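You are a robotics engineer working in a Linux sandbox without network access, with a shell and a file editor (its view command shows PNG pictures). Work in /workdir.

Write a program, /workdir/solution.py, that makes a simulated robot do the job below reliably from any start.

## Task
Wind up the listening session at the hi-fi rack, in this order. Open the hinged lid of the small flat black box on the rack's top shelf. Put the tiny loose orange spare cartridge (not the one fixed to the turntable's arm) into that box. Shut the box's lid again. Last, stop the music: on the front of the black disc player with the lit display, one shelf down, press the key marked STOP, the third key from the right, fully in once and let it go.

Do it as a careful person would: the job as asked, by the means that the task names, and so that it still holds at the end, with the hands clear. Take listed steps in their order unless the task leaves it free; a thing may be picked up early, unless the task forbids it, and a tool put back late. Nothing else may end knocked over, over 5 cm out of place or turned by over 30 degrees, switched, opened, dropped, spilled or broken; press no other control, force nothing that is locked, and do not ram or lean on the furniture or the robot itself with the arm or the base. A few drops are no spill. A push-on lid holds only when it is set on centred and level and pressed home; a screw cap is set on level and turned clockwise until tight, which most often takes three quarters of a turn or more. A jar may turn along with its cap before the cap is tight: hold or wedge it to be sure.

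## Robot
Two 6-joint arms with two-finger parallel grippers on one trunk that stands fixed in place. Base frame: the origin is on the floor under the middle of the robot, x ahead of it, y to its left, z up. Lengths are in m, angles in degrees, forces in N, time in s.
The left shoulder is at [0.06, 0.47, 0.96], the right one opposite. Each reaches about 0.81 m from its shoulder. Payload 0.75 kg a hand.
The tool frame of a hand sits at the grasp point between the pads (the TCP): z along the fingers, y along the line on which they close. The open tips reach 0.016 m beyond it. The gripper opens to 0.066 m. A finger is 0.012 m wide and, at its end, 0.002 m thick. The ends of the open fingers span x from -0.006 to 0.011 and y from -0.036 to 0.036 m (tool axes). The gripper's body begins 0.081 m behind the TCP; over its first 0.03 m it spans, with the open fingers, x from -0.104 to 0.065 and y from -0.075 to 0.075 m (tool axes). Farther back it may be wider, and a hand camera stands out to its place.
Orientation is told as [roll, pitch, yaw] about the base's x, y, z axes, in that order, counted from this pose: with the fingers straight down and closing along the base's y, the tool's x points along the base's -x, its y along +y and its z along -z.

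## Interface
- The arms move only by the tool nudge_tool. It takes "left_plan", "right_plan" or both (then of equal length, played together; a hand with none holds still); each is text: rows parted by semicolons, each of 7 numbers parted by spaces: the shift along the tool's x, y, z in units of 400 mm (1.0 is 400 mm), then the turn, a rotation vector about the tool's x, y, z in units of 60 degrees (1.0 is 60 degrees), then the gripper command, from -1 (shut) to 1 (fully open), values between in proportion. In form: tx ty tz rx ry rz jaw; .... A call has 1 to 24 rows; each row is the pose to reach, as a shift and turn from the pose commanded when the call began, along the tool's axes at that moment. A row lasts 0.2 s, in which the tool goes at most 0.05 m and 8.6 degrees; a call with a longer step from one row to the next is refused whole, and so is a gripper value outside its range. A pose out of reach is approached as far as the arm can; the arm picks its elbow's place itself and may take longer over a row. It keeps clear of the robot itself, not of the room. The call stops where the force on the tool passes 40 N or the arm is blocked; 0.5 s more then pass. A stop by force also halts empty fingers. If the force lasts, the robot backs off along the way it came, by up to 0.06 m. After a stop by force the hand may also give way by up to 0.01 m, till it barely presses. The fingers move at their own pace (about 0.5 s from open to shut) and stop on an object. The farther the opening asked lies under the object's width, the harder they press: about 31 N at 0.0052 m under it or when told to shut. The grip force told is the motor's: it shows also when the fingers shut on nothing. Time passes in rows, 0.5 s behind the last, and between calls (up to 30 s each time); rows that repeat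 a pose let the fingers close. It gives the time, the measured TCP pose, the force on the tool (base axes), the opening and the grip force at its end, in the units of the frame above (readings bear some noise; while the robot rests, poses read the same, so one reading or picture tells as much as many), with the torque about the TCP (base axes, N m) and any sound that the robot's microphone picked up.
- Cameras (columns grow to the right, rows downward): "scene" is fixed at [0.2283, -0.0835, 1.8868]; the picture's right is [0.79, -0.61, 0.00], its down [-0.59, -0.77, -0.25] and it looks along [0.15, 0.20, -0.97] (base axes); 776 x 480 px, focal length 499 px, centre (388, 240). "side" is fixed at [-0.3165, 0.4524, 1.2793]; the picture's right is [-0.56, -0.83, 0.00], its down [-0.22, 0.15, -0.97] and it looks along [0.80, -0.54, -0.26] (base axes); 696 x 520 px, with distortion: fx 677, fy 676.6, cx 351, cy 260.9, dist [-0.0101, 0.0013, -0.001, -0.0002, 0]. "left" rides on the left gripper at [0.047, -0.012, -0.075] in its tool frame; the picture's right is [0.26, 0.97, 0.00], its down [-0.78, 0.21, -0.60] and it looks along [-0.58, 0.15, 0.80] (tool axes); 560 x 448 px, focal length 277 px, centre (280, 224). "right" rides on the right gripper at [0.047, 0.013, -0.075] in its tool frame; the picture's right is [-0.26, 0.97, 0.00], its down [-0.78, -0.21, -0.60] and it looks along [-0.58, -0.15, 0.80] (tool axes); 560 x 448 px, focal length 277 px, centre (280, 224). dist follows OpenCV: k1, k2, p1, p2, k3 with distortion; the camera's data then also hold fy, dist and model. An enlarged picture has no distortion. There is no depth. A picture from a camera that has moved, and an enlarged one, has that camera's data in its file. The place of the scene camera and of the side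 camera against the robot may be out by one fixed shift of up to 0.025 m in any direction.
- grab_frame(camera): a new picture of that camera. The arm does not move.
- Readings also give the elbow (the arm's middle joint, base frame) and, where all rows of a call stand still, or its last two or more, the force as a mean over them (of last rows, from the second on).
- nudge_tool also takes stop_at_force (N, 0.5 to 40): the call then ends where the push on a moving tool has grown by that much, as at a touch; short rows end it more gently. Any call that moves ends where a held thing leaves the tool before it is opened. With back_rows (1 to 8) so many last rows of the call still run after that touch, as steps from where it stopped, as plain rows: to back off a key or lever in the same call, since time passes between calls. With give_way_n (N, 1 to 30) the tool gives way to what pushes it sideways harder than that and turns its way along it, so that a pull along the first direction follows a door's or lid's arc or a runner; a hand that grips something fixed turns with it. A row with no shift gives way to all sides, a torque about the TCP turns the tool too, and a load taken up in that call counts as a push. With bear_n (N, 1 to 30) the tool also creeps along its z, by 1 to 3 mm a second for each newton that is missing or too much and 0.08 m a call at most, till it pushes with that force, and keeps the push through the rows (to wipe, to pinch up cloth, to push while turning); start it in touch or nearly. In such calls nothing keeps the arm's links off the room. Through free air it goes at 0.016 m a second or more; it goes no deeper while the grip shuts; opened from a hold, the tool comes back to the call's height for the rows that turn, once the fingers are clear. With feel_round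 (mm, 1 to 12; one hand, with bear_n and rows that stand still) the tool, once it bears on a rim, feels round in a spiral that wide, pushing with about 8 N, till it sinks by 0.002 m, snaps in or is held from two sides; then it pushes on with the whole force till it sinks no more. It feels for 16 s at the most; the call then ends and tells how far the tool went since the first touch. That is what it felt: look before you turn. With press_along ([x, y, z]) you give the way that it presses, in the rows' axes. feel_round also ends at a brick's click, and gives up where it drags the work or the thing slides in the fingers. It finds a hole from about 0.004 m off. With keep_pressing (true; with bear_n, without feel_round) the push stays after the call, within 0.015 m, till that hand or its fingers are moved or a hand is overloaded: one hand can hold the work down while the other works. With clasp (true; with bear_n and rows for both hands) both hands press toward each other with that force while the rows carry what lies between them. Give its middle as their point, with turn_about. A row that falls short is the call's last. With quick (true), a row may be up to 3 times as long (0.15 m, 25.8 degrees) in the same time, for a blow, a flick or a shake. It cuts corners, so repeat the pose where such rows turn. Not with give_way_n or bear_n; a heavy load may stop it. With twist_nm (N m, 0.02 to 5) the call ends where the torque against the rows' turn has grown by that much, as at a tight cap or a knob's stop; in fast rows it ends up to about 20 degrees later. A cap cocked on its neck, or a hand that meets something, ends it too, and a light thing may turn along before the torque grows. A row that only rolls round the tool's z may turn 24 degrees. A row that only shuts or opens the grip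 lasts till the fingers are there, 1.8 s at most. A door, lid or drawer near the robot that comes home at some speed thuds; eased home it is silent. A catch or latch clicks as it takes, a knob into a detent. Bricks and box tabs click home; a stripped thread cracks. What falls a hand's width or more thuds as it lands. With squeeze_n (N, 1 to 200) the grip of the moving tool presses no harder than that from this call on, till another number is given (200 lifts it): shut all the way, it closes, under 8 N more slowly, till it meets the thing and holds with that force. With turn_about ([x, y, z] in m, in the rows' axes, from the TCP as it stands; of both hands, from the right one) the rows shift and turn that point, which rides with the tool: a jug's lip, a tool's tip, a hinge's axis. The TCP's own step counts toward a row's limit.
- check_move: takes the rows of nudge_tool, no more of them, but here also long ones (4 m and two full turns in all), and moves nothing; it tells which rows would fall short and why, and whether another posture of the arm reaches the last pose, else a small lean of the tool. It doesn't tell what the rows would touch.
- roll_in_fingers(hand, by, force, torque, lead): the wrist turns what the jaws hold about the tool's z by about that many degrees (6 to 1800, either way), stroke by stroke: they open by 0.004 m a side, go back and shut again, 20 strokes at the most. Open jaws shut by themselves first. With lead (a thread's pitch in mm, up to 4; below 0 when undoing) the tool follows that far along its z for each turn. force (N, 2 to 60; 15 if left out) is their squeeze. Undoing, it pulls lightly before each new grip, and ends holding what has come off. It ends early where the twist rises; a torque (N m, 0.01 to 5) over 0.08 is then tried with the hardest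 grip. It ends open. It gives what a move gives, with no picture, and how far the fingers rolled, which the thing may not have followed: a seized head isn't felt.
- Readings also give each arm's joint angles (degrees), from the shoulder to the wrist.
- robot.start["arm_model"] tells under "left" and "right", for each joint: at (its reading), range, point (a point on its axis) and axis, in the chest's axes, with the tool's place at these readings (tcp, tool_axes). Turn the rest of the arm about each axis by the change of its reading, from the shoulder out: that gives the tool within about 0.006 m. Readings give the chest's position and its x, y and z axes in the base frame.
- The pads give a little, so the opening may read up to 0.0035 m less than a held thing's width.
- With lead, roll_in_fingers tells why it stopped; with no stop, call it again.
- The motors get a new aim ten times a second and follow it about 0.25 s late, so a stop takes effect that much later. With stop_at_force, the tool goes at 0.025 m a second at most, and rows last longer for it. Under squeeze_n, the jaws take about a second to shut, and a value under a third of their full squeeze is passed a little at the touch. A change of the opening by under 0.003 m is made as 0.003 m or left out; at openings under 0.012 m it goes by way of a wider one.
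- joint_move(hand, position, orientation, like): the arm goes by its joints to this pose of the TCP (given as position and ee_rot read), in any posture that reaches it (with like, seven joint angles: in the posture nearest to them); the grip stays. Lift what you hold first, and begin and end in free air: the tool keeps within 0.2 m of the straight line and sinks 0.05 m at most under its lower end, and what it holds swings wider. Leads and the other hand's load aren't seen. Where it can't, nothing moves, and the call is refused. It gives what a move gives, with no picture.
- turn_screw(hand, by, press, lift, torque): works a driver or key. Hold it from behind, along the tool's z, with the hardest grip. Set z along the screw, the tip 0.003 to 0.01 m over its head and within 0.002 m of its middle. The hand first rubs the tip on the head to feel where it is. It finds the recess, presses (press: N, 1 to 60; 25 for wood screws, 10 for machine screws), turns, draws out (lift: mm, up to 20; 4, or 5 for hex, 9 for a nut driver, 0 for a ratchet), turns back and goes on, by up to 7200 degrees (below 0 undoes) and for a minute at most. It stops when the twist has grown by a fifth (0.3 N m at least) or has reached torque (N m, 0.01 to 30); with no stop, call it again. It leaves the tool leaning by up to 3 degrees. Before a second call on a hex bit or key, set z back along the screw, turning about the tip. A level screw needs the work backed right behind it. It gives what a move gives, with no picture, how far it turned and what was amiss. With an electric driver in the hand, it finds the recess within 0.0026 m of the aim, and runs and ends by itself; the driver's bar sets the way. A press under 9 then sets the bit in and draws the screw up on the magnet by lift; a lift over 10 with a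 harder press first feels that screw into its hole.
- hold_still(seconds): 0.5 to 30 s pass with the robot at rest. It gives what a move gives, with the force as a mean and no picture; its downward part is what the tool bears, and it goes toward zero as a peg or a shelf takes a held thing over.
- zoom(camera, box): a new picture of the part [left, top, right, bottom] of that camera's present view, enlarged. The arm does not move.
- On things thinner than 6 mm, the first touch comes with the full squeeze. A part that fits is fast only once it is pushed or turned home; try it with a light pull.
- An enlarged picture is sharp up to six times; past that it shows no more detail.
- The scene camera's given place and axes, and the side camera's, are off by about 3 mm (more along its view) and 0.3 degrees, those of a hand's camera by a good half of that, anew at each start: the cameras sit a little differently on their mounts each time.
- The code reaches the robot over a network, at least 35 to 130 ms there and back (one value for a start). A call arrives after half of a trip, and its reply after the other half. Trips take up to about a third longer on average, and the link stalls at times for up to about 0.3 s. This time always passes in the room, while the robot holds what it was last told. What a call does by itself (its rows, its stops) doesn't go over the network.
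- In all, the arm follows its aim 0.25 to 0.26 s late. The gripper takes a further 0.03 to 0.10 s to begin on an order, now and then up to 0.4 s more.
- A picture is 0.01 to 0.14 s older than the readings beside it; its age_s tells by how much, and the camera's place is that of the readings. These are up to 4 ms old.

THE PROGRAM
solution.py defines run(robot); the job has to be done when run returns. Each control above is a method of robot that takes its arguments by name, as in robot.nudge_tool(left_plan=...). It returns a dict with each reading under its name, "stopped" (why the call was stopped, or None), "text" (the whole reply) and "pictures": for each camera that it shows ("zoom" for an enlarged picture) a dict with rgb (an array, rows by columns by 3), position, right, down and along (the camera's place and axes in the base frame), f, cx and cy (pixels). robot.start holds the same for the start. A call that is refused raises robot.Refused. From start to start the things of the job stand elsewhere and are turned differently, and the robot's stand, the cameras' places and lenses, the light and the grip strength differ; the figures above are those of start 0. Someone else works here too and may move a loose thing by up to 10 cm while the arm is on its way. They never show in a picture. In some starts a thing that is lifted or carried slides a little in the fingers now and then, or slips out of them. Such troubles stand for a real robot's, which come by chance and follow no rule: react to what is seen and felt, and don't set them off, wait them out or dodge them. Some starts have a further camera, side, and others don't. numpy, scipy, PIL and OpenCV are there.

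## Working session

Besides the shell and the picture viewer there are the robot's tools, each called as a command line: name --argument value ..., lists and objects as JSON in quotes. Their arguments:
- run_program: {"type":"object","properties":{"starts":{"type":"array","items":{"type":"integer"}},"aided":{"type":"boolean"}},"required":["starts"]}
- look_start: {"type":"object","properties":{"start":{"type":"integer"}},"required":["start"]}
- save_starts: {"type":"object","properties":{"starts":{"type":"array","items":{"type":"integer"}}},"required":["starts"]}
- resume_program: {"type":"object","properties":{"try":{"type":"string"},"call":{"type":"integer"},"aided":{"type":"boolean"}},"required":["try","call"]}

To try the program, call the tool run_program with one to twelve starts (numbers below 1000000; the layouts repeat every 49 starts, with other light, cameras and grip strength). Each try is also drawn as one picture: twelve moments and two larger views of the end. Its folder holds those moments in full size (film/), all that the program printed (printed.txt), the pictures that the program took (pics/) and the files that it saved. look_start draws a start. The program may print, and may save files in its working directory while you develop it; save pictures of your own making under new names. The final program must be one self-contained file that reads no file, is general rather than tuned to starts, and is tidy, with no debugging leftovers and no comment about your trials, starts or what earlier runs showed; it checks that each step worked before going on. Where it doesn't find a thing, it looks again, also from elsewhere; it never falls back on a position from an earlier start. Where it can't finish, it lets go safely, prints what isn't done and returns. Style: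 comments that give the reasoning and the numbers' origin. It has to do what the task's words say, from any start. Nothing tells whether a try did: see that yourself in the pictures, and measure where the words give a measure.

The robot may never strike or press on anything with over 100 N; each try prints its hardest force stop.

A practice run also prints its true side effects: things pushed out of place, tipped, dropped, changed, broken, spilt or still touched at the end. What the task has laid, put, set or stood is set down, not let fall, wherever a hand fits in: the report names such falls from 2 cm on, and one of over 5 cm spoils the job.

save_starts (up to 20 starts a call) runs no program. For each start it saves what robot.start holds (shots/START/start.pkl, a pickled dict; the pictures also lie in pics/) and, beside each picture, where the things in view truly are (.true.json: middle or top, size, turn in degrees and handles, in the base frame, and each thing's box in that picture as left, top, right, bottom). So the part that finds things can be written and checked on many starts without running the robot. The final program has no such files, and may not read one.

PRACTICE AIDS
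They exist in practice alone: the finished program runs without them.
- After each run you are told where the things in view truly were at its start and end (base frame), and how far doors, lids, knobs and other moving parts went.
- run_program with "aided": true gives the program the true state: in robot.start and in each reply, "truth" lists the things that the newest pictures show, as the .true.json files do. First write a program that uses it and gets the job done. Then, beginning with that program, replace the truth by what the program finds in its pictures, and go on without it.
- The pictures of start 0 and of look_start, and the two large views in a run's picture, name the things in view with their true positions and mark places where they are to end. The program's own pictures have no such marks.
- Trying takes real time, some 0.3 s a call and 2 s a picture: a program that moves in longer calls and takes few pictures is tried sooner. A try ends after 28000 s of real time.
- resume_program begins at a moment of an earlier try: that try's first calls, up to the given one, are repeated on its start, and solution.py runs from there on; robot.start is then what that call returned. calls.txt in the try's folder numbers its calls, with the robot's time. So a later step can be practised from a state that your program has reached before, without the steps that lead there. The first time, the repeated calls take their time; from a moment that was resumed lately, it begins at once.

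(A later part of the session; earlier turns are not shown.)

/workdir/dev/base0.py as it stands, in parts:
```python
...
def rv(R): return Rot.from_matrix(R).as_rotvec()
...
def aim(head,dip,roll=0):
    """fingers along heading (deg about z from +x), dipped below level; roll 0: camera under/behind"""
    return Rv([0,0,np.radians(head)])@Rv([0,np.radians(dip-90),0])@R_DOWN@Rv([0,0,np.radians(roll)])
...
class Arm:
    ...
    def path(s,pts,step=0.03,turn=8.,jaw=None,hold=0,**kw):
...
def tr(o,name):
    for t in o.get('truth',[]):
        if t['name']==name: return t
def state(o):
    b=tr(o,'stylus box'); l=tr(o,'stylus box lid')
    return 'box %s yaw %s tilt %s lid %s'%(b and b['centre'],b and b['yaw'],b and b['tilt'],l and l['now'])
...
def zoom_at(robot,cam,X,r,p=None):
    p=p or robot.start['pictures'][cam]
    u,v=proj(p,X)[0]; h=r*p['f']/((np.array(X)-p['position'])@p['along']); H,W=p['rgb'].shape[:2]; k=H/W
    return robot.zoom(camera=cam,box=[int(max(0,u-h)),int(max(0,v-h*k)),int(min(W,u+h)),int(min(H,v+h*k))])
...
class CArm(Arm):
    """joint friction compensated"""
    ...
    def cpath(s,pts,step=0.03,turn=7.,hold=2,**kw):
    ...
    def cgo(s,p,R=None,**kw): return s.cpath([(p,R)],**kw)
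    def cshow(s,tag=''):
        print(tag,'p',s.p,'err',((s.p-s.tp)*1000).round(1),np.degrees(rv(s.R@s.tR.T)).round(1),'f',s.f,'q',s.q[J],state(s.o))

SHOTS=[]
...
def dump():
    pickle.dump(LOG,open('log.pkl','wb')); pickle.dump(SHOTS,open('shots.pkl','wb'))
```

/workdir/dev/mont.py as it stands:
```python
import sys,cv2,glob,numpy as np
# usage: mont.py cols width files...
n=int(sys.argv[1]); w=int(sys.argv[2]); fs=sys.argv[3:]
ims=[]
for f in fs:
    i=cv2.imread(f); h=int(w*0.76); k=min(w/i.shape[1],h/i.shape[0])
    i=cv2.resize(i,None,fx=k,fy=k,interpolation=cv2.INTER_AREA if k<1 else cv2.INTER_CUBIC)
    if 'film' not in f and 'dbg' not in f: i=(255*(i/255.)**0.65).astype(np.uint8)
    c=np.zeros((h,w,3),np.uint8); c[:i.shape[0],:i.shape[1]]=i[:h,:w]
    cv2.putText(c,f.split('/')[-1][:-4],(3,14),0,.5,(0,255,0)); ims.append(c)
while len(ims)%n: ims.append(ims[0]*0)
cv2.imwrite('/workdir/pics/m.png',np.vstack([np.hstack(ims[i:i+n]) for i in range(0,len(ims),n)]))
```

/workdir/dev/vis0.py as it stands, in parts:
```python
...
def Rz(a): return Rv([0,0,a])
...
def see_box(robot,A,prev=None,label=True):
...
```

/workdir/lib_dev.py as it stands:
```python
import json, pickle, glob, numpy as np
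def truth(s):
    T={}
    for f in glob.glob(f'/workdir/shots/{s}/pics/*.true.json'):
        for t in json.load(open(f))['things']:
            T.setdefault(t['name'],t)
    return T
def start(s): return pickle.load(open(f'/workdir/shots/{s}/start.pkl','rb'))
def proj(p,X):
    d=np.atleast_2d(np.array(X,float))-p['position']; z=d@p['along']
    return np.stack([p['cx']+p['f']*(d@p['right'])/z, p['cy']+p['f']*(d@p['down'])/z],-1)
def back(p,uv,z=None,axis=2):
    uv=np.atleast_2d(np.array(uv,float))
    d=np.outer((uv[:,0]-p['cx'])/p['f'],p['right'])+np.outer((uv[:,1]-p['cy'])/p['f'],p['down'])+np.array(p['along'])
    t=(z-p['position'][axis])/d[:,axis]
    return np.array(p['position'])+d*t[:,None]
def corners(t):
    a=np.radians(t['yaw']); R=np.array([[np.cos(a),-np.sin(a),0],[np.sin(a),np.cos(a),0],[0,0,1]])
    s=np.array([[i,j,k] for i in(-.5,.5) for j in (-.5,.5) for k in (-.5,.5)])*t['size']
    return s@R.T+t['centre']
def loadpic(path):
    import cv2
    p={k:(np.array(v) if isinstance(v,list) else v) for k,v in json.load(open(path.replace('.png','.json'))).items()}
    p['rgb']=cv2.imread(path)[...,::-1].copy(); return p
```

```bash
cd /workdir; cat > dev/rect.py <<'E'
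import sys; sys.path.insert(0,'/workdir')
from lib_dev import *; import cv2
def rect(s,z,x0=0.3,x1=1.0,y0=-0.5,y1=0.45,res=0.0012,cam='scene'):
    T=truth(s); w=T['brass weight']['centre']; d=np.array(w[:2])-[0.515,0.136]
    p=start(s)['pictures'][cam]
    X,Y=np.meshgrid(np.arange(x1,x0,-res),np.arange(y1,y0,-res),indexing='ij')
    uv=proj(p,np.c_[X.ravel()+d[0],Y.ravel()+d[1],np.full(X.size,z)]).reshape(X.shape+(2,)).astype(np.float32)-.5
    im=cv2.remap(p['rgb'],uv[...,0],uv[...,1],cv2.INTER_CUBIC); im=(255*(im[...,::-1]/255.)**.55).astype(np.uint8)
    for x in np.arange(x0,x1,0.1):
        for y in np.arange(-0.4,y1,0.1):
            cv2.drawMarker(im,(int((y1-y)/res),int((x1-x)/res)),(0,255,0),0,5)
    return im
if __name__=='__main__':
    cv2.imwrite('pics/m.png',np.hstack([rect(s,0.886,y0=-0.05) for s in (0,18,24)]))
E
python3 dev/rect.py; ls runs/010_start4 runs/010_start4/pics | head -50
```

```text
runs/010_start4:
calls.txt
film
film.png
log.pkl
pics
printed.txt
shots.pkl
solution.py

runs/010_start4/pics:
000_left.json
000_left.png
000_right.json
000_right.png
000_scene.json
000_scene.png
000_side.json
000_side.png
002_left.json
002_left.png
004_left.json
004_left.png
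007_left.json
007_left.png
009_left.json
009_left.png
012_left.json
012_left.png
014_left.json
014_left.png
016_left.json
016_left.png
019_left.json
019_left.png
021_left.json
021_left.png
```

View /workdir/pics/m.png

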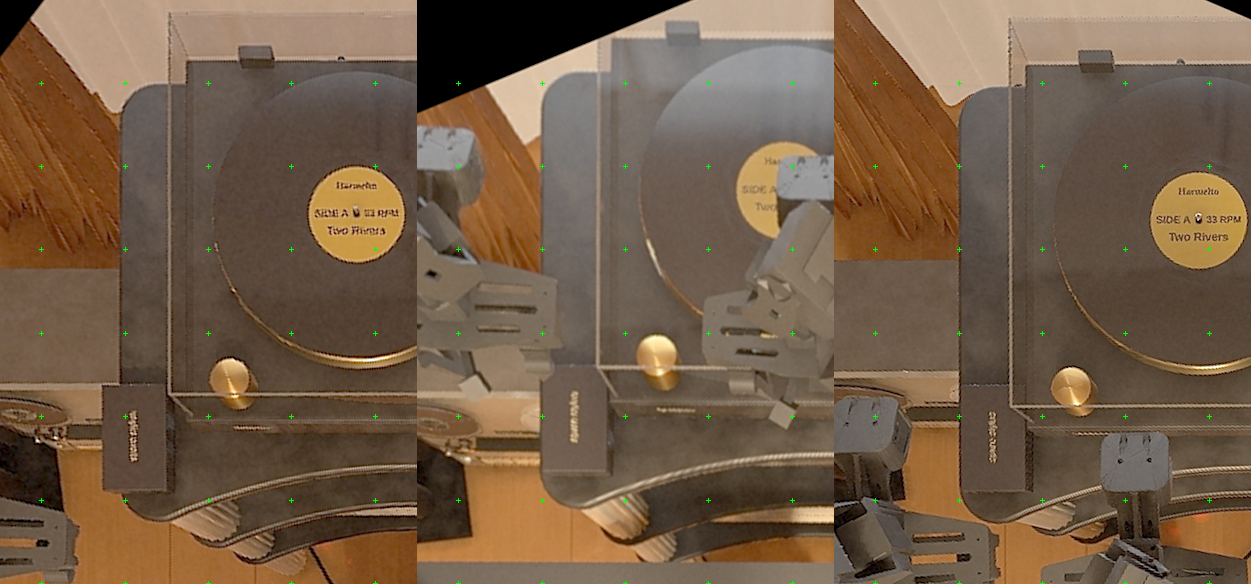

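```bash
cd /workdir; cat > dev/e8.py <<'E'
def run(robot):
    L=CArm(robot,'left'); b=np.array(tr(robot.start,'stylus box')['centre']); b[2]=0.886
    B=(np.eye(3),b); mid=np.array([-0.003,0,0.016])
    def to(X,R,tip=mid,**kw):
        Rw=B[0]@R; L.cgo(B[1]+B[0]@X-Rw@tip,Rw,**kw)
    to([-0.05,0.05,0.16],aim(-35,50),jaw=1); B=see_box(robot,L)
    to([-0.01,0.02,0.08],aim(-35,50)); B=see_box(robot,L,B)
    to([0,0,0.045],aim(-35,50)); L.cshow('above')
    for z in (0.034,0.029,0.024):
        to([0,0,z],aim(-35,50),step=0.004); L.cshow('z%.3f'%z)
    zoom_at(robot,'side',b,0.12)
    for x,y,a in ((0.01,0.01,0),(0.02,0.02,15),(0.03,0.023,30),(0.04,0.023,45)):
        to([x,y,0.024],aim(-35-a,50),step=0.005,turn=4); L.cshow('a%d'%a)
    zoom_at(robot,'side',b,0.12)
    to([0.04,0.03,0.07],aim(-80,50)); L.cshow('up')
    dump()
E
cat dev/base0.py dev/vis0.py dev/e8.py > solution.py
```

```text
(no output)
```

run_program --starts '[8]' --aided true

```text
start 8: the program ran to its end; ended at 23 s after 15 calls; force stops 0; side effects: stylus box was pushed out of place; picture: runs/012_start8/film.png
truly, at the start (base frame, m): stylus box lid middle [0.479, 0.245, 0.916], turned to -0.0 degrees (shut 0.0, open 105.0); spare cartridge middle [0.453, -0.16, 0.893], turned -21.0 degrees; stylus box middle [0.48, 0.245, 0.899], turned -90.0 degrees; disc player stop key middle [0.498, -0.158, 0.701], slid to -0.0 (shut 0.0, open 0.002); brass weight middle [0.515, 0.136, 0.986], turned -90.0 degrees; black turntable speed key middle [0.515, -0.171, 0.98], slid to -0.0 (shut 0.0, open 0.002); black turntable start key middle [0.515, -0.211, 0.98], slid to -0.0 (shut 0.0, open 0.002); turntable lid middle [0.671, -0.046, 1.028], turned to -0.0 degrees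 (shut 0.0, open 75.0); record middle [0.69, 0.004, 0.995], turned -90.0 degrees; black turntable platter middle [0.69, 0.004, 0.981], turned to -0.0 degrees (shut 0.0, open 360.0); black turntable middle [0.677, -0.046, 0.952], turned -90.0 degrees
truly, at the end (base frame, m): stylus box lid middle [0.568, 0.248, 0.916], turned to -0.0 degrees (shut 0.0, open 105.0); spare cartridge middle [0.453, -0.16, 0.893], turned -21.0 degrees; stylus box middle [0.569, 0.248, 0.899], turned -100.0 degrees; disc player stop key middle [0.498, -0.158, 0.701], slid to -0.0 (shut 0.0, open 0.002); brass weight middle [0.515, 0.136, 0.986], turned -90.0 degrees; black turntable speed key middle [0.515, -0.171, 0.98], slid to -0.0 (shut 0.0, open 0.002); black turntable start key middle [0.515, -0.211, 0.98], slid to -0.0 (shut 0.0, open 0.002); disc player power key middle [0.498, 0.135, 0.675], slid to -0.0 (shut 0.0, open 0.002); disc tray middle [0.591, 0.075, 0.726], slid to 0.0 (shut 0.0, open 0.15); black turntable platter middle [0.69, 0.004, 0.981], turned to -0.0 degrees (shut 0.0, open 360.0); record middle [0.69, 0.004, 0.995], turned -90.0 degrees; black turntable middle [0.677, -0.046, 0.952], turned -90.0 degrees; turntable lid middle [0.671, -0.046, 1.028], turned to -0.0 degrees (shut 0.0, open 75.0); disc player open key middle [0.498, -0.03, 0.701], slid to -0.0 (shut 0.0, open 0.002); disc player play key middle [0.498, -0.08, 0.701], slid to -0.0 (shut 0.0, open 0.002)
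truly, parts that move: stylus box lid turns from 0 (shut) to 105 (open) degrees: -0 at the start, -0 to -0 on the way, -0 at the end; disc player stop key slides from 0 (shut) to 2 (open) mm: -0 at the start, -0 to -0 on the way, -0 at the end; black turntable speed key slides from 0 (shut) to 2 (open) mm: -0 at the start, -0 to -0 on the way, -0 at the end; black turntable start key slides from 0 (shut) to 2 (open) mm: -0 at the start, -0 to -0 on the way, -0 at the end; turntable lid turns from 0 (shut) to 75 (open) degrees: -0 at the start, -0 to -0 on the way, -0 at the end; black turntable platter turns from 0 (shut) to 360 (open) degrees: -0 at the start, -0 to -0 on the way, -0 at the end; disc player power key slides from 0 (shut) to 2 (open) mm: -0 at the start, -0 to -0 on the way, -0 at the end; disc tray slides from 0 (shut) to 150 (open) mm: 0 at the start, 0 to 0 on the way, 0 at the end
see 0.88 hidden rot [ 2.3 -2.7 -1.1] tcp [ 1.1 -2.8  5.9] err 0.3
see 0.79 hidden rot [ 1.9 -3.  -0.9] tcp [-0.3 -1.9  3.3] err 0.3
above p [0.4674 0.2528 0.938 ] err [-1.2 -0.5  0.2] [-0.2  0.4 -0.3] f [-10.7   4.7   2.1] q [ 24.1   5.1 116.9  24.7  22.3 -29. ] box [0.515, 0.239, 0.899] yaw -90.0 tilt 0 lid -0.0
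z0.034 p [0.4685 0.2518 0.934 ] err [ 0.5 -1.2  7.1] [-0.7 -0.7 -0.5] f [-0.7  0.8 12.3] q [ 24.2   5.5 117.8  27.8  20.1 -32.4] box [0.517, 0.238, 0.899] yaw -90.0 tilt 0 lid -0.0
z0.029 p [0.4696 0.2506 0.9333] err [ 1.8 -2.2 11.4] [-0.6 -1.6 -0.6] f [-1.   1.4 14.2] q [ 24.4   5.7 118.1  28.4  18.9 -33.4] box [0.518, 0.237, 0.899] yaw -90.0 tilt 0 lid -0.0
z0.024 p [0.4708 0.2501 0.9334] err [ 3.3 -2.5 16.5] [-1.1 -2.3 -0.4] f [-2.2  1.6 16.8] q [ 24.4   5.7 118.5  30.2  17.8 -35. ] box [0.519, 0.237, 0.899] yaw -90.0 tilt 0 lid -0.0
a0 p [0.4804 0.2565 0.9333] err [ 3.1 -6.3 17.3] [-1.  -2.6 -1. ] f [-11.6   0.3  12. ] q [ 22.6   6.7 117.2  33.3  18.7 -39.9] box [0.529, 0.242, 0.902] yaw -91.0 tilt 5 lid -0.0
a15 p [0.4941 0.27   0.9372] err [ 4.8 -5.4 22.2] [-1.3 -3.  -0.6] f [-15.3   2.9  14.6] q [ 14.9   9.9 112.5  50.6  31.9 -72.3] box [0.544, 0.25, 0.903] yaw -95.0 tilt 6 lid -0.0
a30 p [0.5071 0.2747 0.939 ] err [ 5.1 -5.6 24.8] [-1.5 -3.4 -0.7] f [-15.9   1.2  18. ] q [ 10.2  15.4 104.2  51.9  46.1 -87.1] box [0.558, 0.247, 0.899] yaw -98.0 tilt 0 lid -0.0
a45 p [0.5203 0.2783 0.9409] err [ 5.2 -3.2 27.5] [-2.  -3.3 -0.4] f [-18.5   2.9  18.4] q [  7.2  22.4  93.2  49.7  60.3 -96.5] box [0.572, 0.241, 0.899] yaw -100.0 tilt 0 lid -0.0
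up p [0.5172 0.2901 0.9555] err [-0.2  0.1 -3.6] [-0.4  0.8  0.1] f [ 0.1 -1.5 -7.5] q [  6.2  21.9  89.9  45.3  65.8 -89.9] box [0.569, 0.248, 0.899] yaw -100.0 tilt 0 lid -0.0
```

View /workdir/runs/012_start8/film.png

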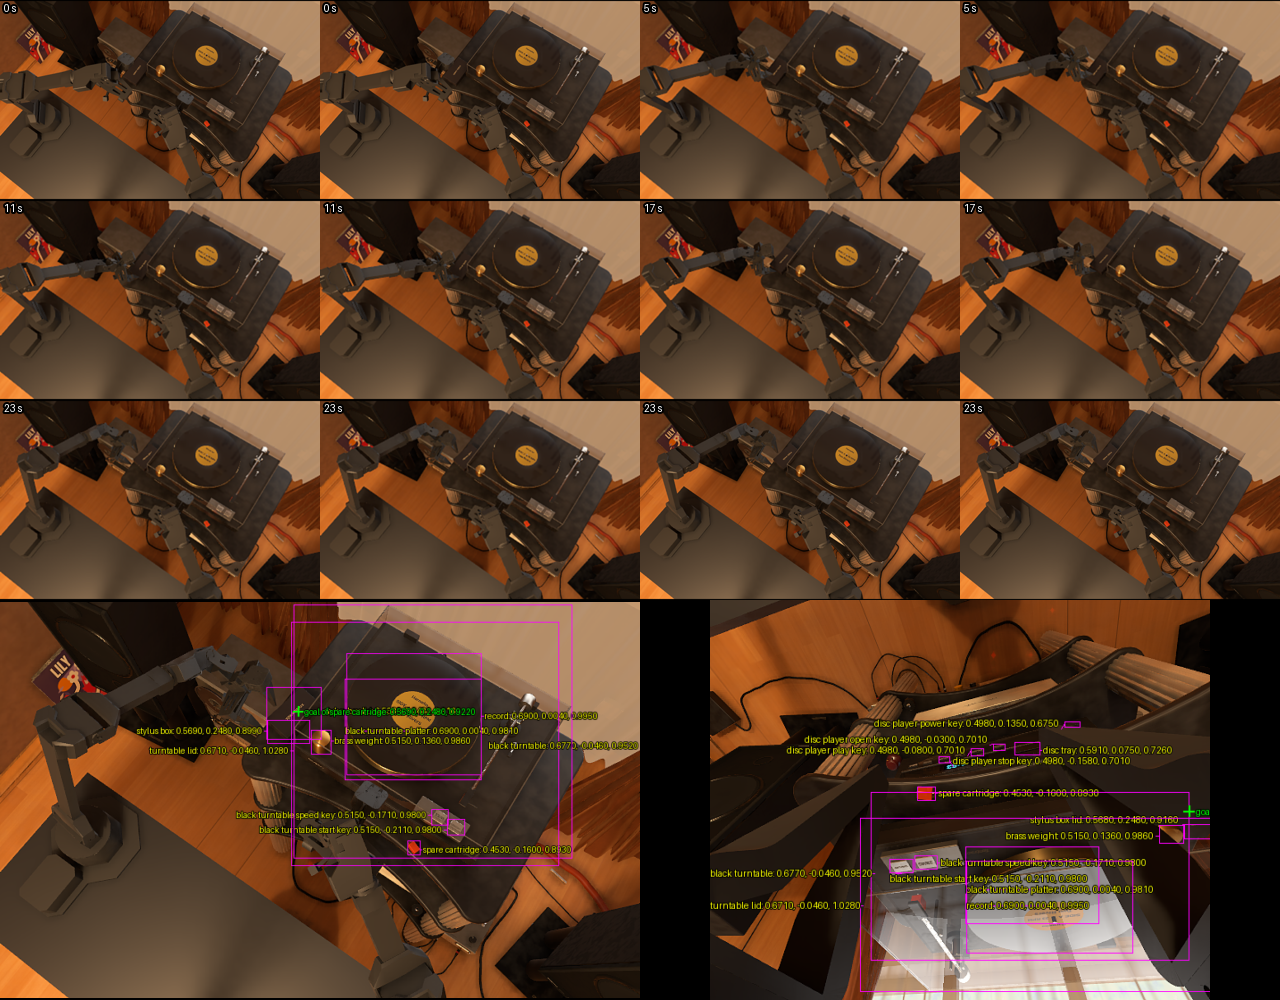

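```bash
cd /workdir; python3 -c "
import pickle,numpy as np
for s,cp,cR,o in pickle.load(open('runs/012_start8/log.pkl','rb'))[:4]:
    print(o['clock'],o['left_position'],[t['centre'] for t in o.get('truth',[]) if t['name']=='stylus box'])
"; ls runs/012_start8 runs/012_start8/pics
```

```text
2.6 [0.4177, 0.3027, 1.0566] [[0.48, 0.245, 0.899]]
5.2 [0.4537, 0.2719, 0.9697] [[0.48, 0.245, 0.899]]
7.4 [0.4674, 0.2528, 0.938] [[0.515, 0.239, 0.899]]
9.0 [0.4685, 0.2518, 0.934] [[0.517, 0.238, 0.899]]
runs/012_start8:
calls.txt
dbg00.png
dbg01.png
film
film.png
log.pkl
pics
printed.txt
shots.pkl
solution.py

runs/012_start8/pics:
000_left.json
000_left.png
000_right.json
000_right.png
000_scene.json
000_scene.png
000_side.json
000_side.png
002_left.json
002_left.png
005_left.json
005_left.png
011_zoom.json
011_zoom.png
017_zoom.json
017_zoom.png
```

```bash
cd /workdir; cat > dev/aid.py <<'E'
HID=[np.eye(3),np.zeros(3)]
def true_box(o):
    b=tr(o,'stylus box'); return Rz(np.radians(b['yaw']+90)),np.array([b['centre'][0],b['centre'][1],.886])
def calib(robot,A):
    R,t=see_box(robot,A); R0,t0=true_box(SHOTS[-1][2]); E=R@R0.T; HID[:]=E,t-E@t0
def wgo(A,X,R,tip,**kw):
    Rw=HID[0]@R; return A.cgo(HID[0]@np.array(X,float)+HID[1]-Rw@tip,Rw,**kw)
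def short(A,tag=''):
    print(tag,'err',((A.p-A.tp)*1000).round(0),np.degrees(rv(A.R@A.tR.T)).round(0),'f',A.f.round(0),'gap %.0f'%(A.gap*1000),state(A.o))
def side(robot,X,r=0.1):
    if 'side' in robot.start['pictures']: zoom_at(robot,'side',X,r)
E
cat > dev/e8.py <<'E'
def run(robot):
    L=CArm(robot,'left'); tip=np.array([0.008,0,0.016])
    b=true_box(robot.start)[1]
    wgo(L,b+[-0.05,0.05,0.15],aim(-35,50),tip,jaw=1); calib(robot,L)
    wgo(L,b+[0,0.0,0.045],aim(-35,50),tip); b=true_box(L.o)[1]
    wgo(L,b+[-0.01,0.02,0.07],aim(-35,50),tip); calib(robot,L); b=true_box(L.o)[1]
    wgo(L,b+[0,0.0,0.045],aim(-35,50),tip); short(L,'above')
    for z in (0.034,0.028):
        wgo(L,b+[0,0,z],aim(-35,50),tip,step=0.004); short(L,'z%.3f'%z)
    side(robot,b)
    for x,y,a in ((0.0,0.028,0),(0.0,0.028,15),(0.0,0.028,30),(0.0,0.028,45)):
        wgo(L,b+[x,y,0.028],aim(-35-a,50),tip,step=0.005,turn=4); short(L,'a%d'%a)
    side(robot,b)
    wgo(L,b+[0,0.035,0.07],aim(-80,50),tip); short(L,'up')
    dump()
E
cat dev/base0.py dev/vis0.py dev/aid.py dev/e8.py > solution.py
```

```text
(no output)
```

run_program --starts '[8]' --aided true

```text
start 8: the program ran to its end; ended at 21 s after 15 calls; force stops 0; side effects: none; picture: runs/013_start8/film.png
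truly, at the start (base frame, m): stylus box lid middle [0.479, 0.245, 0.916], turned to -0.0 degrees (shut 0.0, open 105.0); spare cartridge middle [0.453, -0.16, 0.893], turned -21.0 degrees; stylus box middle [0.48, 0.245, 0.899], turned -90.0 degrees; disc player stop key middle [0.498, -0.158, 0.701], slid to -0.0 (shut 0.0, open 0.002); brass weight middle [0.515, 0.136, 0.986], turned -90.0 degrees; black turntable speed key middle [0.515, -0.171, 0.98], slid to -0.0 (shut 0.0, open 0.002); black turntable start key middle [0.515, -0.211, 0.98], slid to -0.0 (shut 0.0, open 0.002); turntable lid middle [0.671, -0.046, 1.028], turned to -0.0 degrees (shut 0.0, open 75.0); record middle [0.69, 0.004, 0.995], turned -90.0 degrees; black turntable platter middle [0.69, 0.004, 0.981], turned to -0.0 degrees (shut 0.0, open 360.0); black turntable middle [0.677, -0.046, 0.952], turned -90.0 degrees
truly, at the end (base frame, m): stylus box lid middle [0.475, 0.285, 0.916], turned to -0.0 degrees (shut 0.0, open 105.0); spare cartridge middle [0.453, -0.16, 0.893], turned -21.0 degrees; stylus box middle [0.476, 0.284, 0.899], turned -107.0 degrees; disc player stop key middle [0.498, -0.158, 0.701], slid to -0.0 (shut 0.0, open 0.002); brass weight middle [0.515, 0.136, 0.986], turned -90.0 degrees; black turntable speed key middle [0.515, -0.171, 0.98], slid to -0.0 (shut 0.0, open 0.002); black turntable start key middle [0.515, -0.211, 0.98], slid to -0.0 (shut 0.0, open 0.002); disc player power key middle [0.498, 0.135, 0.675], slid to -0.0 (shut 0.0, open 0.002); disc tray middle [0.591, 0.075, 0.726], slid to 0.0 (shut 0.0, open 0.15); black turntable platter middle [0.69, 0.004, 0.981], turned to -0.0 degrees (shut 0.0, open 360.0); record middle [0.69, 0.004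, 0.995], turned -90.0 degrees; black turntable middle [0.677, -0.046, 0.952], turned -90.0 degrees; turntable lid middle [0.671, -0.046, 1.028], turned to -0.0 degrees (shut 0.0, open 75.0); disc player open key middle [0.498, -0.03, 0.701], slid to -0.0 (shut 0.0, open 0.002)
truly, parts that move: stylus box lid turns from 0 (shut) to 105 (open) degrees: -0 at the start, -0 to -0 on the way, -0 at the end; disc player stop key slides from 0 (shut) to 2 (open) mm: -0 at the start, -0 to -0 on the way, -0 at the end; black turntable speed key slides from 0 (shut) to 2 (open) mm: -0 at the start, -0 to -0 on the way, -0 at the end; black turntable start key slides from 0 (shut) to 2 (open) mm: -0 at the start, -0 to -0 on the way, -0 at the end; turntable lid turns from 0 (shut) to 75 (open) degrees: -0 at the start, -0 to -0 on the way, -0 at the end; black turntable platter turns from 0 (shut) to 360 (open) degrees: -0 at the start, -0 to -0 on the way, -0 at the end; disc player power key slides from 0 (shut) to 2 (open) mm: -0 at the start, -0 to -0 on the way, -0 at the end; disc tray slides from 0 (shut) to 150 (open) mm: 0 at the start, 0 to 0 on the way, 0 at the end
see 0.89 hidden rot [ 2.1 -2.5 -1.2] tcp [ 1.2 -2.3  5.7] err 0.3
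see 0.78 hidden rot [ 1.5 -2.9 -1. ] tcp [-0.8 -2.1  3.6] err 0.3
above err [-1.  0.  0.] [-1.  0.  0.] f [-11.   6.   1.] gap 66 box [0.48, 0.245, 0.899] yaw -90.0 tilt 0 lid -0.0
z0.034 err [-1. -1.  1.] [-0.  0. -0.] f [1. 0. 8.] gap 66 box [0.481, 0.245, 0.899] yaw -90.0 tilt 0 lid -0.0
z0.028 err [ 0. -1.  6.] [-1. -0. -0.] f [-0.  0. 11.] gap 66 box [0.482, 0.244, 0.899] yaw -90.0 tilt 0 lid -0.0
a0 err [-1. -3.  8.] [-1. -1. -0.] f [ 7. -5.  0.] gap 66 box [0.481, 0.27, 0.899] yaw -90.0 tilt 0 lid -0.0
a15 err [ 3. -5. 12.] [-2. -1.  1.] f [-9.  0.  8.] gap 66 box [0.479, 0.274, 0.899] yaw -93.0 tilt 0 lid -0.0
a30 err [ 4. -4. 14.] [-2. -1.  1.] f [-8. -1. 11.] gap 66 box [0.479, 0.278, 0.899] yaw -101.0 tilt 0 lid -0.0
a45 err [ 4. -5. 16.] [-2. -1.  1.] f [-10.  -1.  11.] gap 66 box [0.479, 0.279, 0.899] yaw -107.0 tilt 0 lid -0.0
up err [-0.  1. -2.] [-0.  1. -0.] f [ 0. -2. -8.] gap 66 box [0.476, 0.284, 0.899] yaw -107.0 tilt 0 lid -0.0
```

```bash
cd /workdir; cat >> dev/aid.py <<'E'
def wpath(A,pts,tip,**kw):
    return A.cpath([(HID[0]@np.array(X,float)+HID[1]-HID[0]@R@tip,HID[0]@R) for X,R in pts],**kw)
def byaw(o): return (tr(o,'stylus box')['yaw']+90+180)%360-180
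E
cat > dev/e9.py <<'E'
def run(robot):
    L=CArm(robot,'left'); tip=np.array([0.008,0,0.016]); H0=-45; D=50
    b=true_box(robot.start)[1]
    wgo(L,b+[-0.05,0.05,0.15],aim(H0,D),tip,jaw=1); calib(robot,L)
    for k in range(4):
        b=true_box(L.o)[1]; a0=byaw(L.o)
        if a0<-80: break
        wgo(L,b+[-0.01,0.02,0.08],aim(H0,D),tip); calib(robot,L); b=true_box(L.o)[1]
        wgo(L,b+[0,0.0,0.042],aim(H0,D),tip,jaw=0.85)
        wgo(L,b+[0,0,0.018],aim(H0,D),tip,step=0.008); short(L,'press')
        da=max(-45,-90-a0)
        for x,y,a in ((0.53,0.272,0.33),(0.48,0.272,0.67),(0.53,0.272,1)):
            wgo(L,[x,y,0.886+0.018],aim(H0+a*da,D),tip,step=0.008,turn=4); short(L,'a%d'%(a*da))
        wgo(L,[0.53,0.275,0.886+0.07],aim(H0+da,D),tip); short(L,'up')
    dump()
E
cat dev/base0.py dev/vis0.py dev/aid.py dev/e9.py > solution.py
```

```text
(no output)
```

run_program --starts '[8]' --aided true

```text
start 8: the program ran to its end; ended at 46 s after 26 calls; force stops 0; side effects: stylus box was pushed out of place; picture: runs/014_start8/film.png
truly, at the start (base frame, m): stylus box lid middle [0.479, 0.245, 0.916], turned to -0.0 degrees (shut 0.0, open 105.0); spare cartridge middle [0.453, -0.16, 0.893], turned -21.0 degrees; stylus box middle [0.48, 0.245, 0.899], turned -90.0 degrees; disc player stop key middle [0.498, -0.158, 0.701], slid to -0.0 (shut 0.0, open 0.002); brass weight middle [0.515, 0.136, 0.986], turned -90.0 degrees; black turntable speed key middle [0.515, -0.171, 0.98], slid to -0.0 (shut 0.0, open 0.002); black turntable start key middle [0.515, -0.211, 0.98], slid to -0.0 (shut 0.0, open 0.002); turntable lid middle [0.671, -0.046, 1.028], turned to -0.0 degrees (shut 0.0, open 75.0); record middle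 [0.69, 0.004, 0.995], turned -90.0 degrees; black turntable platter middle [0.69, 0.004, 0.981], turned to -0.0 degrees (shut 0.0, open 360.0); black turntable middle [0.677, -0.046, 0.952], turned -90.0 degrees
truly, at the end (base frame, m): stylus box lid middle [0.533, 0.267, 0.916], turned to -0.0 degrees (shut 0.0, open 105.0); spare cartridge middle [0.453, -0.16, 0.893], turned -21.0 degrees; stylus box middle [0.533, 0.266, 0.899], turned -177.0 degrees; disc player stop key middle [0.498, -0.158, 0.701], slid to -0.0 (shut 0.0, open 0.002); brass weight middle [0.515, 0.136, 0.986], turned -90.0 degrees; black turntable speed key middle [0.515, -0.171, 0.98], slid to -0.0 (shut 0.0, open 0.002); black turntable start key middle [0.515, -0.211, 0.98], slid to -0.0 (shut 0.0, open 0.002); black turntable platter middle [0.69, 0.004, 0.981], turned to -0.0 degrees (shut 0.0, open 360.0); record middle [0.69, 0.004, 0.995], turned -90.0 degrees; disc tray middle [0.591, 0.075, 0.726], slid to 0.0 (shut 0.0, open 0.15); black turntable middle [0.677, -0.046, 0.952], turned -90.0 degrees; turntable lid middle [0.671, -0.046, 1.028], turned to -0.0 degrees (shut 0.0, open 75.0); disc player open key middle [0.498, -0.03, 0.701], slid to -0.0 (shut 0.0, open 0.002); disc player play key middle [0.498, -0.08, 0.701], slid to -0.0 (shut 0.0, open 0.002)
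truly, parts that move: stylus box lid turns from 0 (shut) to 105 (open) degrees: -0 at the start, -0 to -0 on the way, -0 at the end; disc player stop key slides from 0 (shut) to 2 (open) mm: -0 at the start, -0 to -0 on the way, -0 at the end; black turntable speed key slides from 0 (shut) to 2 (open) mm: -0 at the start, -0 to -0 on the way, -0 at the end; black turntable start key slides from 0 (shut) to 2 (open) mm: -0 at the start, -0 to -0 on the way, -0 at the end; turntable lid turns from 0 (shut) to 75 (open) degrees: -0 at the start, -0 to -0 on the way, -0 at the end; black turntable platter turns from 0 (shut) to 360 (open) degrees: -0 at the start, -0 to -0 on the way, -0 at the end; disc player power key slides from 0 (shut) to 2 (open) mm: -0 at the start, -0 to -0 on the way, -0 at the end; disc tray slides from 0 (shut) to 150 (open) mm: 0 at the start, 0 to 0 on the way, 0 at the end
see 0.90 hidden rot [ 2.4 -2.6 -0.4] tcp [ 1.1 -1.   3. ] err 0.0
see 0.89 hidden rot [ 2.3 -2.6 -0.4] tcp [-0.6 -0.   0.6] err 0.2
press err [ 2. -2. 16.] [-1. -1.  0.] f [-1.  2. 19.] gap 61 box [0.483, 0.243, 0.899] yaw -89.0 tilt 0 lid -0.0
a-14 err [  2. -10.  23.] [-2. -2.  1.] f [-13.  -2.  15.] gap 61 box [0.532, 0.263, 0.899] yaw -103.0 tilt 0 lid -0.0
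a-30 err [ 6. -3. 23.] [-2. -2.  2.] f [13. -5. 14.] gap 60 box [0.487, 0.267, 0.899] yaw -117.0 tilt 0 lid -0.0
a-45 err [ 1. -9. 26.] [-3. -1.  1.] f [-19.   0.  18.] gap 62 box [0.531, 0.261, 0.899] yaw -129.0 tilt 0 lid -0.0
up err [ 0. -0. -5.] [-0.  1.  0.] f [-0. -1. -7.] gap 61 box [0.531, 0.267, 0.899] yaw -130.0 tilt 0 lid -0.0
see 0.87 hidden rot [ 2.3 -2.2 -0.7] tcp [-0.1 -0.1 -0.5] err 0.1
press err [ 2. -2. 15.] [-1. -1.  0.] f [-1.  3. 16.] gap 61 box [0.534, 0.266, 0.899] yaw -129.0 tilt 0 lid -0.0
a-14 err [ 4. -7. 18.] [-2. -1.  1.] f [-9. -2. 12.] gap 61 box [0.531, 0.27, 0.899] yaw -132.0 tilt 0 lid -0.0
a-30 err [ 6. -4. 18.] [-2. -1.  2.] f [14. -4. 10.] gap 60 box [0.485, 0.273, 0.899] yaw -146.0 tilt 0 lid -0.0
a-45 err [ 1. -9. 21.] [-2. -0.  1.] f [-16.   1.  16.] gap 62 box [0.53, 0.267, 0.899] yaw -159.0 tilt 0 lid -0.0
up err [-0. -0. -5.] [-1.  1. -0.] f [-1. -1. -7.] gap 61 box [0.531, 0.271, 0.899] yaw -160.0 tilt 0 lid -0.0
see 0.90 hidden rot [ 3.1 -2.9  0.4] tcp [-1.9 -0.9  0.6] err 0.7
press err [ 3. -1. 17.] [-1. -2.  0.] f [-0.  2. 18.] gap 61 box [0.534, 0.269, 0.899] yaw -159.0 tilt 0 lid -0.0
a-6 err [ 5. -3. 18.] [-2. -2.  1.] f [-12.   1.  12.] gap 61 box [0.536, 0.269, 0.899] yaw -164.0 tilt 0 lid -0.0
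a-13 err [ 5. -1. 17.] [-2. -2.  1.] f [14. -5.  8.] gap 61 box [0.486, 0.27, 0.899] yaw -170.0 tilt 0 lid -0.0
a-20 err [ 3. -6. 20.] [-2. -2. -0.] f [-15.   0.  13.] gap 61 box [0.534, 0.264, 0.899] yaw -178.0 tilt 0 lid -0.0
up err [ 1. -0. -3.] [-0.  1.  0.] f [ 2. -2. -8.] gap 61 box [0.533, 0.266, 0.899] yaw -177.0 tilt 0 lid -0.0
```

```bash
cd /workdir; cat > dev/e10.py <<'E'
def turn(robot,L):
    tip=np.array([0.008,0,0.016]); H0=-45; D=50
    b=true_box(robot.start)[1]
    wgo(L,b+[-0.05,0.05,0.15],aim(H0,D),tip,jaw=1); calib(robot,L)
    for k in range(4):
        b=true_box(L.o)[1]; a0=byaw(L.o)
        if a0<-80: break
        wgo(L,b+[-0.01,0.02,0.08],aim(H0,D),tip); b=true_box(L.o)[1]
        wgo(L,b+[0,0.0,0.042],aim(H0,D),tip,jaw=0.85)
        wgo(L,b+[0,0,0.018],aim(H0,D),tip,step=0.008)
        da=max(-48,-92-a0); x0,x1=(0.48,0.53) if b[0]<0.505 else (0.53,0.48)
        P=[(x1,0.272,0.33),(x0,0.272,0.67),(x1,0.272,1)]+([(x0,0.272,1)] if x1<.5 else [])
        wpath(L,[([x,y,0.886+0.018],aim(H0+a*da,D)) for x,y,a in P],tip,step=0.008,turn=4)
        wgo(L,[0.53,0.275,0.886+0.07],aim(H0+da,D),tip); short(L,'up')
def run(robot):
    L=CArm(robot,'left'); turn(robot,L)
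    b=true_box(L.o)[1]; mid=np.array([0.002,0,0.016]); x=b[0]
    wgo(L,[x,0.33,1.03],aim(-90,45,0),mid,jaw=1)
    wgo(L,[x,0.35,1.0],aim(-90,30,90),mid); calib(robot,L)
    wgo(L,[x,0.36,0.97],aim(-90,10,90),mid); calib(robot,L); L.cshow()
    R=aim(-90,0,90); z=0.886+0.017
    wgo(L,[x,0.35,z+.02],R,mid,jaw=-1); wgo(L,[x,0.34,z],R,mid); short(L,'front')
    wgo(L,[x,0.314,z],R,mid,step=0.005); short(L,'touch')
    wgo(L,[x,0.290,z],R,mid,step=0.005); short(L,'push')
    h=[x,0.314,0.905]; side(robot,h,0.05)
    for g in (0.013,0.018,0.024,0.032,0.045):
        wgo(L,[x,0.290,z+max(0,g/2-0.008)],R,mid,step=0.003,jaw=g/0.033-1); short(L,'g%.3f'%g); side(robot,h,0.05)
    dump()
E
cat dev/base0.py dev/vis0.py dev/aid.py dev/e10.py > solution.py
```

```text
(no output)
```

run_program --starts '[8]' --aided true

```text
start 8: the program crashed; ended at 31 s after 14 calls; force stops 0; side effects: stylus box was pushed out of place; picture: runs/015_start8/film.png
truly, at the start (base frame, m): stylus box lid middle [0.479, 0.245, 0.916], turned to -0.0 degrees (shut 0.0, open 105.0); spare cartridge middle [0.453, -0.16, 0.893], turned -21.0 degrees; stylus box middle [0.48, 0.245, 0.899], turned -90.0 degrees; disc player stop key middle [0.498, -0.158, 0.701], slid to -0.0 (shut 0.0, open 0.002); brass weight middle [0.515, 0.136, 0.986], turned -90.0 degrees; black turntable speed key middle [0.515, -0.171, 0.98], slid to -0.0 (shut 0.0, open 0.002); black turntable start key middle [0.515, -0.211, 0.98], slid to -0.0 (shut 0.0, open 0.002); turntable lid middle [0.671, -0.046, 1.028], turned to -0.0 degrees (shut 0.0, open 75.0); record middle [0.69, 0.004, 0.995], turned -90.0 degrees; black turntable platter middle [0.69, 0.004, 0.981], turned to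 -0.0 degrees (shut 0.0, open 360.0); black turntable middle [0.677, -0.046, 0.952], turned -90.0 degrees
truly, at the end (base frame, m): stylus box lid middle [0.53, 0.263, 0.916], turned to -0.0 degrees (shut 0.0, open 105.0); spare cartridge middle [0.453, -0.16, 0.893], turned -21.0 degrees; stylus box middle [0.53, 0.262, 0.899], turned -175.0 degrees; disc player stop key middle [0.498, -0.158, 0.701], slid to -0.0 (shut 0.0, open 0.002); brass weight middle [0.515, 0.136, 0.986], turned -90.0 degrees; black turntable speed key middle [0.515, -0.171, 0.98], slid to -0.0 (shut 0.0, open 0.002); black turntable start key middle [0.515, -0.211, 0.98], slid to -0.0 (shut 0.0, open 0.002); record middle [0.69, 0.004, 0.995], turned -90.0 degrees; black turntable platter middle [0.69, 0.004, 0.981], turned to -0.0 degrees (shut 0.0, open 360.0); turntable lid middle [0.671, -0.046, 1.028], turned to -0.0 degrees (shut 0.0, open 75.0); disc tray middle [0.591, 0.075, 0.726], slid to 0.0 (shut 0.0, open 0.15); disc player power key middle [0.498, 0.135, 0.675], slid to -0.0 (shut 0.0, open 0.002); black turntable middle [0.677, -0.046, 0.952], turned -90.0 degrees
truly, parts that move: stylus box lid turns from 0 (shut) to 105 (open) degrees: -0 at the start, -0 to -0 on the way, -0 at the end; disc player stop key slides from 0 (shut) to 2 (open) mm: -0 at the start, -0 to -0 on the way, -0 at the end; black turntable speed key slides from 0 (shut) to 2 (open) mm: -0 at the start, -0 to -0 on the way, -0 at the end; black turntable start key slides from 0 (shut) to 2 (open) mm: -0 at the start, -0 to -0 on the way, -0 at the end; turntable lid turns from 0 (shut) to 75 (open) degrees: -0 at the start, -0 to -0 on the way, -0 at the end; black turntable platter turns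 from 0 (shut) to 360 (open) degrees: -0 at the start, -0 to -0 on the way, -0 at the end; disc player power key slides from 0 (shut) to 2 (open) mm: -0 at the start, -0 to -0 on the way, -0 at the end; disc tray slides from 0 (shut) to 150 (open) mm: 0 at the start, 0 to 0 on the way, 0 at the end
see 0.87 hidden rot [ 2.7 -2.7 -0.5] tcp [ 0.3 -1.4  3.5] err 0.2
up err [ 0.  0. -5.] [-0.  1. -0.] f [ 4. -0. -6.] gap 61 box [0.531, 0.265, 0.899] yaw -127.0 tilt 0 lid -0.0
up err [-1. -1. -4.] [-0.  1. -0.] f [-0. -0. -8.] gap 61 box [0.53, 0.262, 0.899] yaw -175.0 tilt 0 lid -0.0
Traceback (most recent call last):
  File "solution.py", line 298, in run
    wgo(L,[x,0.35,1.0],aim(-90,30,90),mid); calib(robot,L)
    ~~~^^^^^^^^^^^^^^^^^^^^^^^^^^^^^^^^^^^
  File "solution.py", line 272, in wgo
    Rw=HID[0]@R; return A.cgo(HID[0]@np.array(X,float)+HID[1]-Rw@tip,Rw,**kw)
                        ~~~~~^^^^^^^^^^^^^^^^^^^^^^^^^^^^^^^^^^^^^^^^^^^^^^^^
  File "solution.py", line 96, in cgo
    def cgo(s,p,R=None,**kw): return s.cpath([(p,R)],**kw)
                                     ~~~~~~~^^^^^^^^^^^^^^
  File "solution.py", line 89, in cpath
    assert (q>s.K.rng[:,0]).all() and (q<s.K.rng[:,1]).all(), np.degrees(q)
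           ^^^^^^^^^^^^^^^^^^^^^^^^^^^^^^^^^^^^^^^^^^^^^^^^^
AssertionError: [  -7.5929   25.6758   83.9804   59.3995   85.5257 -178.9007]
```

```bash
cd /workdir; sed -i 's/,30,90)/,30,-90)/; s/,10,90)/,10,-90)/; s/aim(-90,0,90)/aim(-90,0,-90)/' dev/e10.py; cat dev/base0.py dev/vis0.py dev/aid.py dev/e10.py > solution.py
```

```text
(no output)
```

run_program --starts '[8]' --aided true

```text
start 8: the program ran to its end; ended at 60 s after 33 calls; force stops 0; side effects: stylus box was pushed out of place; stylus box is still touched; picture: runs/016_start8/film.png
truly, at the start (base frame, m): stylus box lid middle [0.479, 0.245, 0.916], turned to -0.0 degrees (shut 0.0, open 105.0); spare cartridge middle [0.453, -0.16, 0.893], turned -21.0 degrees; stylus box middle [0.48, 0.245, 0.899], turned -90.0 degrees; disc player stop key middle [0.498, -0.158, 0.701], slid to -0.0 (shut 0.0, open 0.002); brass weight middle [0.515, 0.136, 0.986], turned -90.0 degrees; black turntable speed key middle [0.515, -0.171, 0.98], slid to -0.0 (shut 0.0, open 0.002); black turntable start key middle [0.515, -0.211, 0.98], slid to -0.0 (shut 0.0, open 0.002); turntable lid middle [0.671, -0.046, 1.028], turned to -0.0 degrees (shut 0.0, open 75.0); record middle [0.69, 0.004, 0.995], turned -90.0 degrees; black turntable platter middle [0.69, 0.004, 0.981], turned to -0.0 degrees (shut 0.0, open 360.0); black turntable middle [0.677, -0.046, 0.952], turned -90.0 degrees
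truly, at the end (base frame, m): stylus box lid middle [0.537, 0.253, 0.934], turned to -0.0 degrees (shut 0.0, open 105.0); spare cartridge middle [0.453, -0.16, 0.893], turned -21.0 degrees; stylus box middle [0.537, 0.257, 0.917], turned 180.0 degrees; disc player stop key middle [0.498, -0.158, 0.701], slid to -0.0 (shut 0.0, open 0.002); brass weight middle [0.515, 0.136, 0.986], turned -90.0 degrees; black turntable speed key middle [0.515, -0.171, 0.98], slid to -0.0 (shut 0.0, open 0.002); black turntable start key middle [0.515, -0.211, 0.98], slid to -0.0 (shut 0.0, open 0.002); disc player power key middle [0.498, 0.135, 0.675], slid to -0.0 (shut 0.0, open 0.002); disc tray middle [0.591, 0.075, 0.726], slid to 0.0 (shut 0.0, open 0.15); black turntable platter middle [0.69, 0.004, 0.981], turned to 0.0 degrees (shut 0.0, open 360.0); record middle [0.69, 0.004, 0.995], turned -90.0 degrees; turntable lid middle [0.671, -0.046, 1.028], turned to -0.0 degrees (shut 0.0, open 75.0); black turntable middle [0.677, -0.046, 0.952], turned -90.0 degrees; disc player open key middle [0.498, -0.03, 0.701], slid to -0.0 (shut 0.0, open 0.002)
truly, parts that move: stylus box lid turns from 0 (shut) to 105 (open) degrees: -0 at the start, -0 to -0 on the way, -0 at the end; disc player stop key slides from 0 (shut) to 2 (open) mm: -0 at the start, -0 to -0 on the way, -0 at the end; black turntable speed key slides from 0 (shut) to 2 (open) mm: -0 at the start, -0 to -0 on the way, -0 at the end; black turntable start key slides from 0 (shut) to 2 (open) mm: -0 at the start, -0 to -0 on the way, -0 at the end; turntable lid turns from 0 (shut) to 75 (open) degrees: -0 at the start, -0 to -0 on the way, -0 at the end; black turntable platter turns from 0 (shut) to 360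 (open) degrees: -0 at the start, -0 to -0 on the way, 0 at the end; disc player power key slides from 0 (shut) to 2 (open) mm: -0 at the start, -0 to -0 on the way, -0 at the end; disc tray slides from 0 (shut) to 150 (open) mm: 0 at the start, 0 to 0 on the way, 0 at the end
see 0.90 hidden rot [ 2.4 -2.6 -0.4] tcp [ 1.1 -1.   3. ] err 0.0
up err [ 0.  0. -4.] [-0.  1. -0.] f [ 8. -1. -4.] gap 61 box [0.532, 0.267, 0.899] yaw -128.0 tilt 0 lid -0.0
up err [-1. -1. -5.] [-0.  1.  0.] f [-0. -2. -7.] gap 61 box [0.529, 0.262, 0.899] yaw -175.0 tilt 0 lid -0.0
see 0.88 hidden rot [ 2.9 -1.3  0.6] tcp [ -3.2  -5.4 -10.6] err 0.6
see 0.78 hidden rot [-6.3  1.6 -3.7] tcp [  1.6   1.2 -22.8] err 1.2
 p [0.5341 0.3795 0.9798] err [-0.1 -0.9 -2.5] [-0.4  0.  -0.1] f [-15.   -4.3   1.2] q [-12.7  38.3  82.9  77.1  98.1 -31.6] box [0.529, 0.262, 0.899] yaw -175.0 tilt 0 lid -0.0
front err [ 0. -1. -1.] [-1.  0. -0.] f [-13.  -2.   5.] gap 0 box [0.529, 0.262, 0.899] yaw -175.0 tilt 0 lid -0.0
touch err [ 0.  2. -2.] [-1.  1.  0.] f [10.  6. -5.] gap 0 box [0.53, 0.256, 0.899] yaw -176.0 tilt 0 lid -0.0
push err [ 7. 24.  1.] [-1.  0.  3.] f [ 7. 24. -1.] gap 0 box [0.534, 0.254, 0.899] yaw 180.0 tilt 0 lid -0.0
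g0.013 err [ 7. 25. -2.] [-0.  0.  3.] f [-10.  20.  -4.] gap 12 box [0.534, 0.254, 0.901] yaw 180.0 tilt 2 lid -0.0
g0.018 err [ 8. 26. -2.] [0. 0. 3.] f [-7. 21. -5.] gap 17 box [0.535, 0.255, 0.903] yaw 180.0 tilt 3 lid -0.0
g0.024 err [ 8. 27. -5.] [-0.  1.  4.] f [ 2. 21. -7.] gap 24 box [0.536, 0.255, 0.904] yaw -180.0 tilt 5 lid -0.0
g0.032 err [ 9. 28. -4.] [-0.  1.  4.] f [ 4. 22. -6.] gap 31 box [0.536, 0.256, 0.909] yaw 180.0 tilt 9 lid -0.0
g0.045 err [ 9. 28.  0.] [-1.  1.  4.] f [ 3. 22. -4.] gap 45 box [0.537, 0.257, 0.917] yaw 180.0 tilt 18 lid -0.0
```

```bash
cd /workdir; ls runs/016_start8/pics | grep png; python3 dev/mont.py 3 520 $(ls runs/016_start8/pics/*zoom.png)
```

```text
000_left.png
000_right.png
000_scene.png
000_side.png
002_left.png
021_left.png
024_left.png
030_zoom.png
033_zoom.png
035_zoom.png
038_zoom.png
040_zoom.png
043_zoom.png
```

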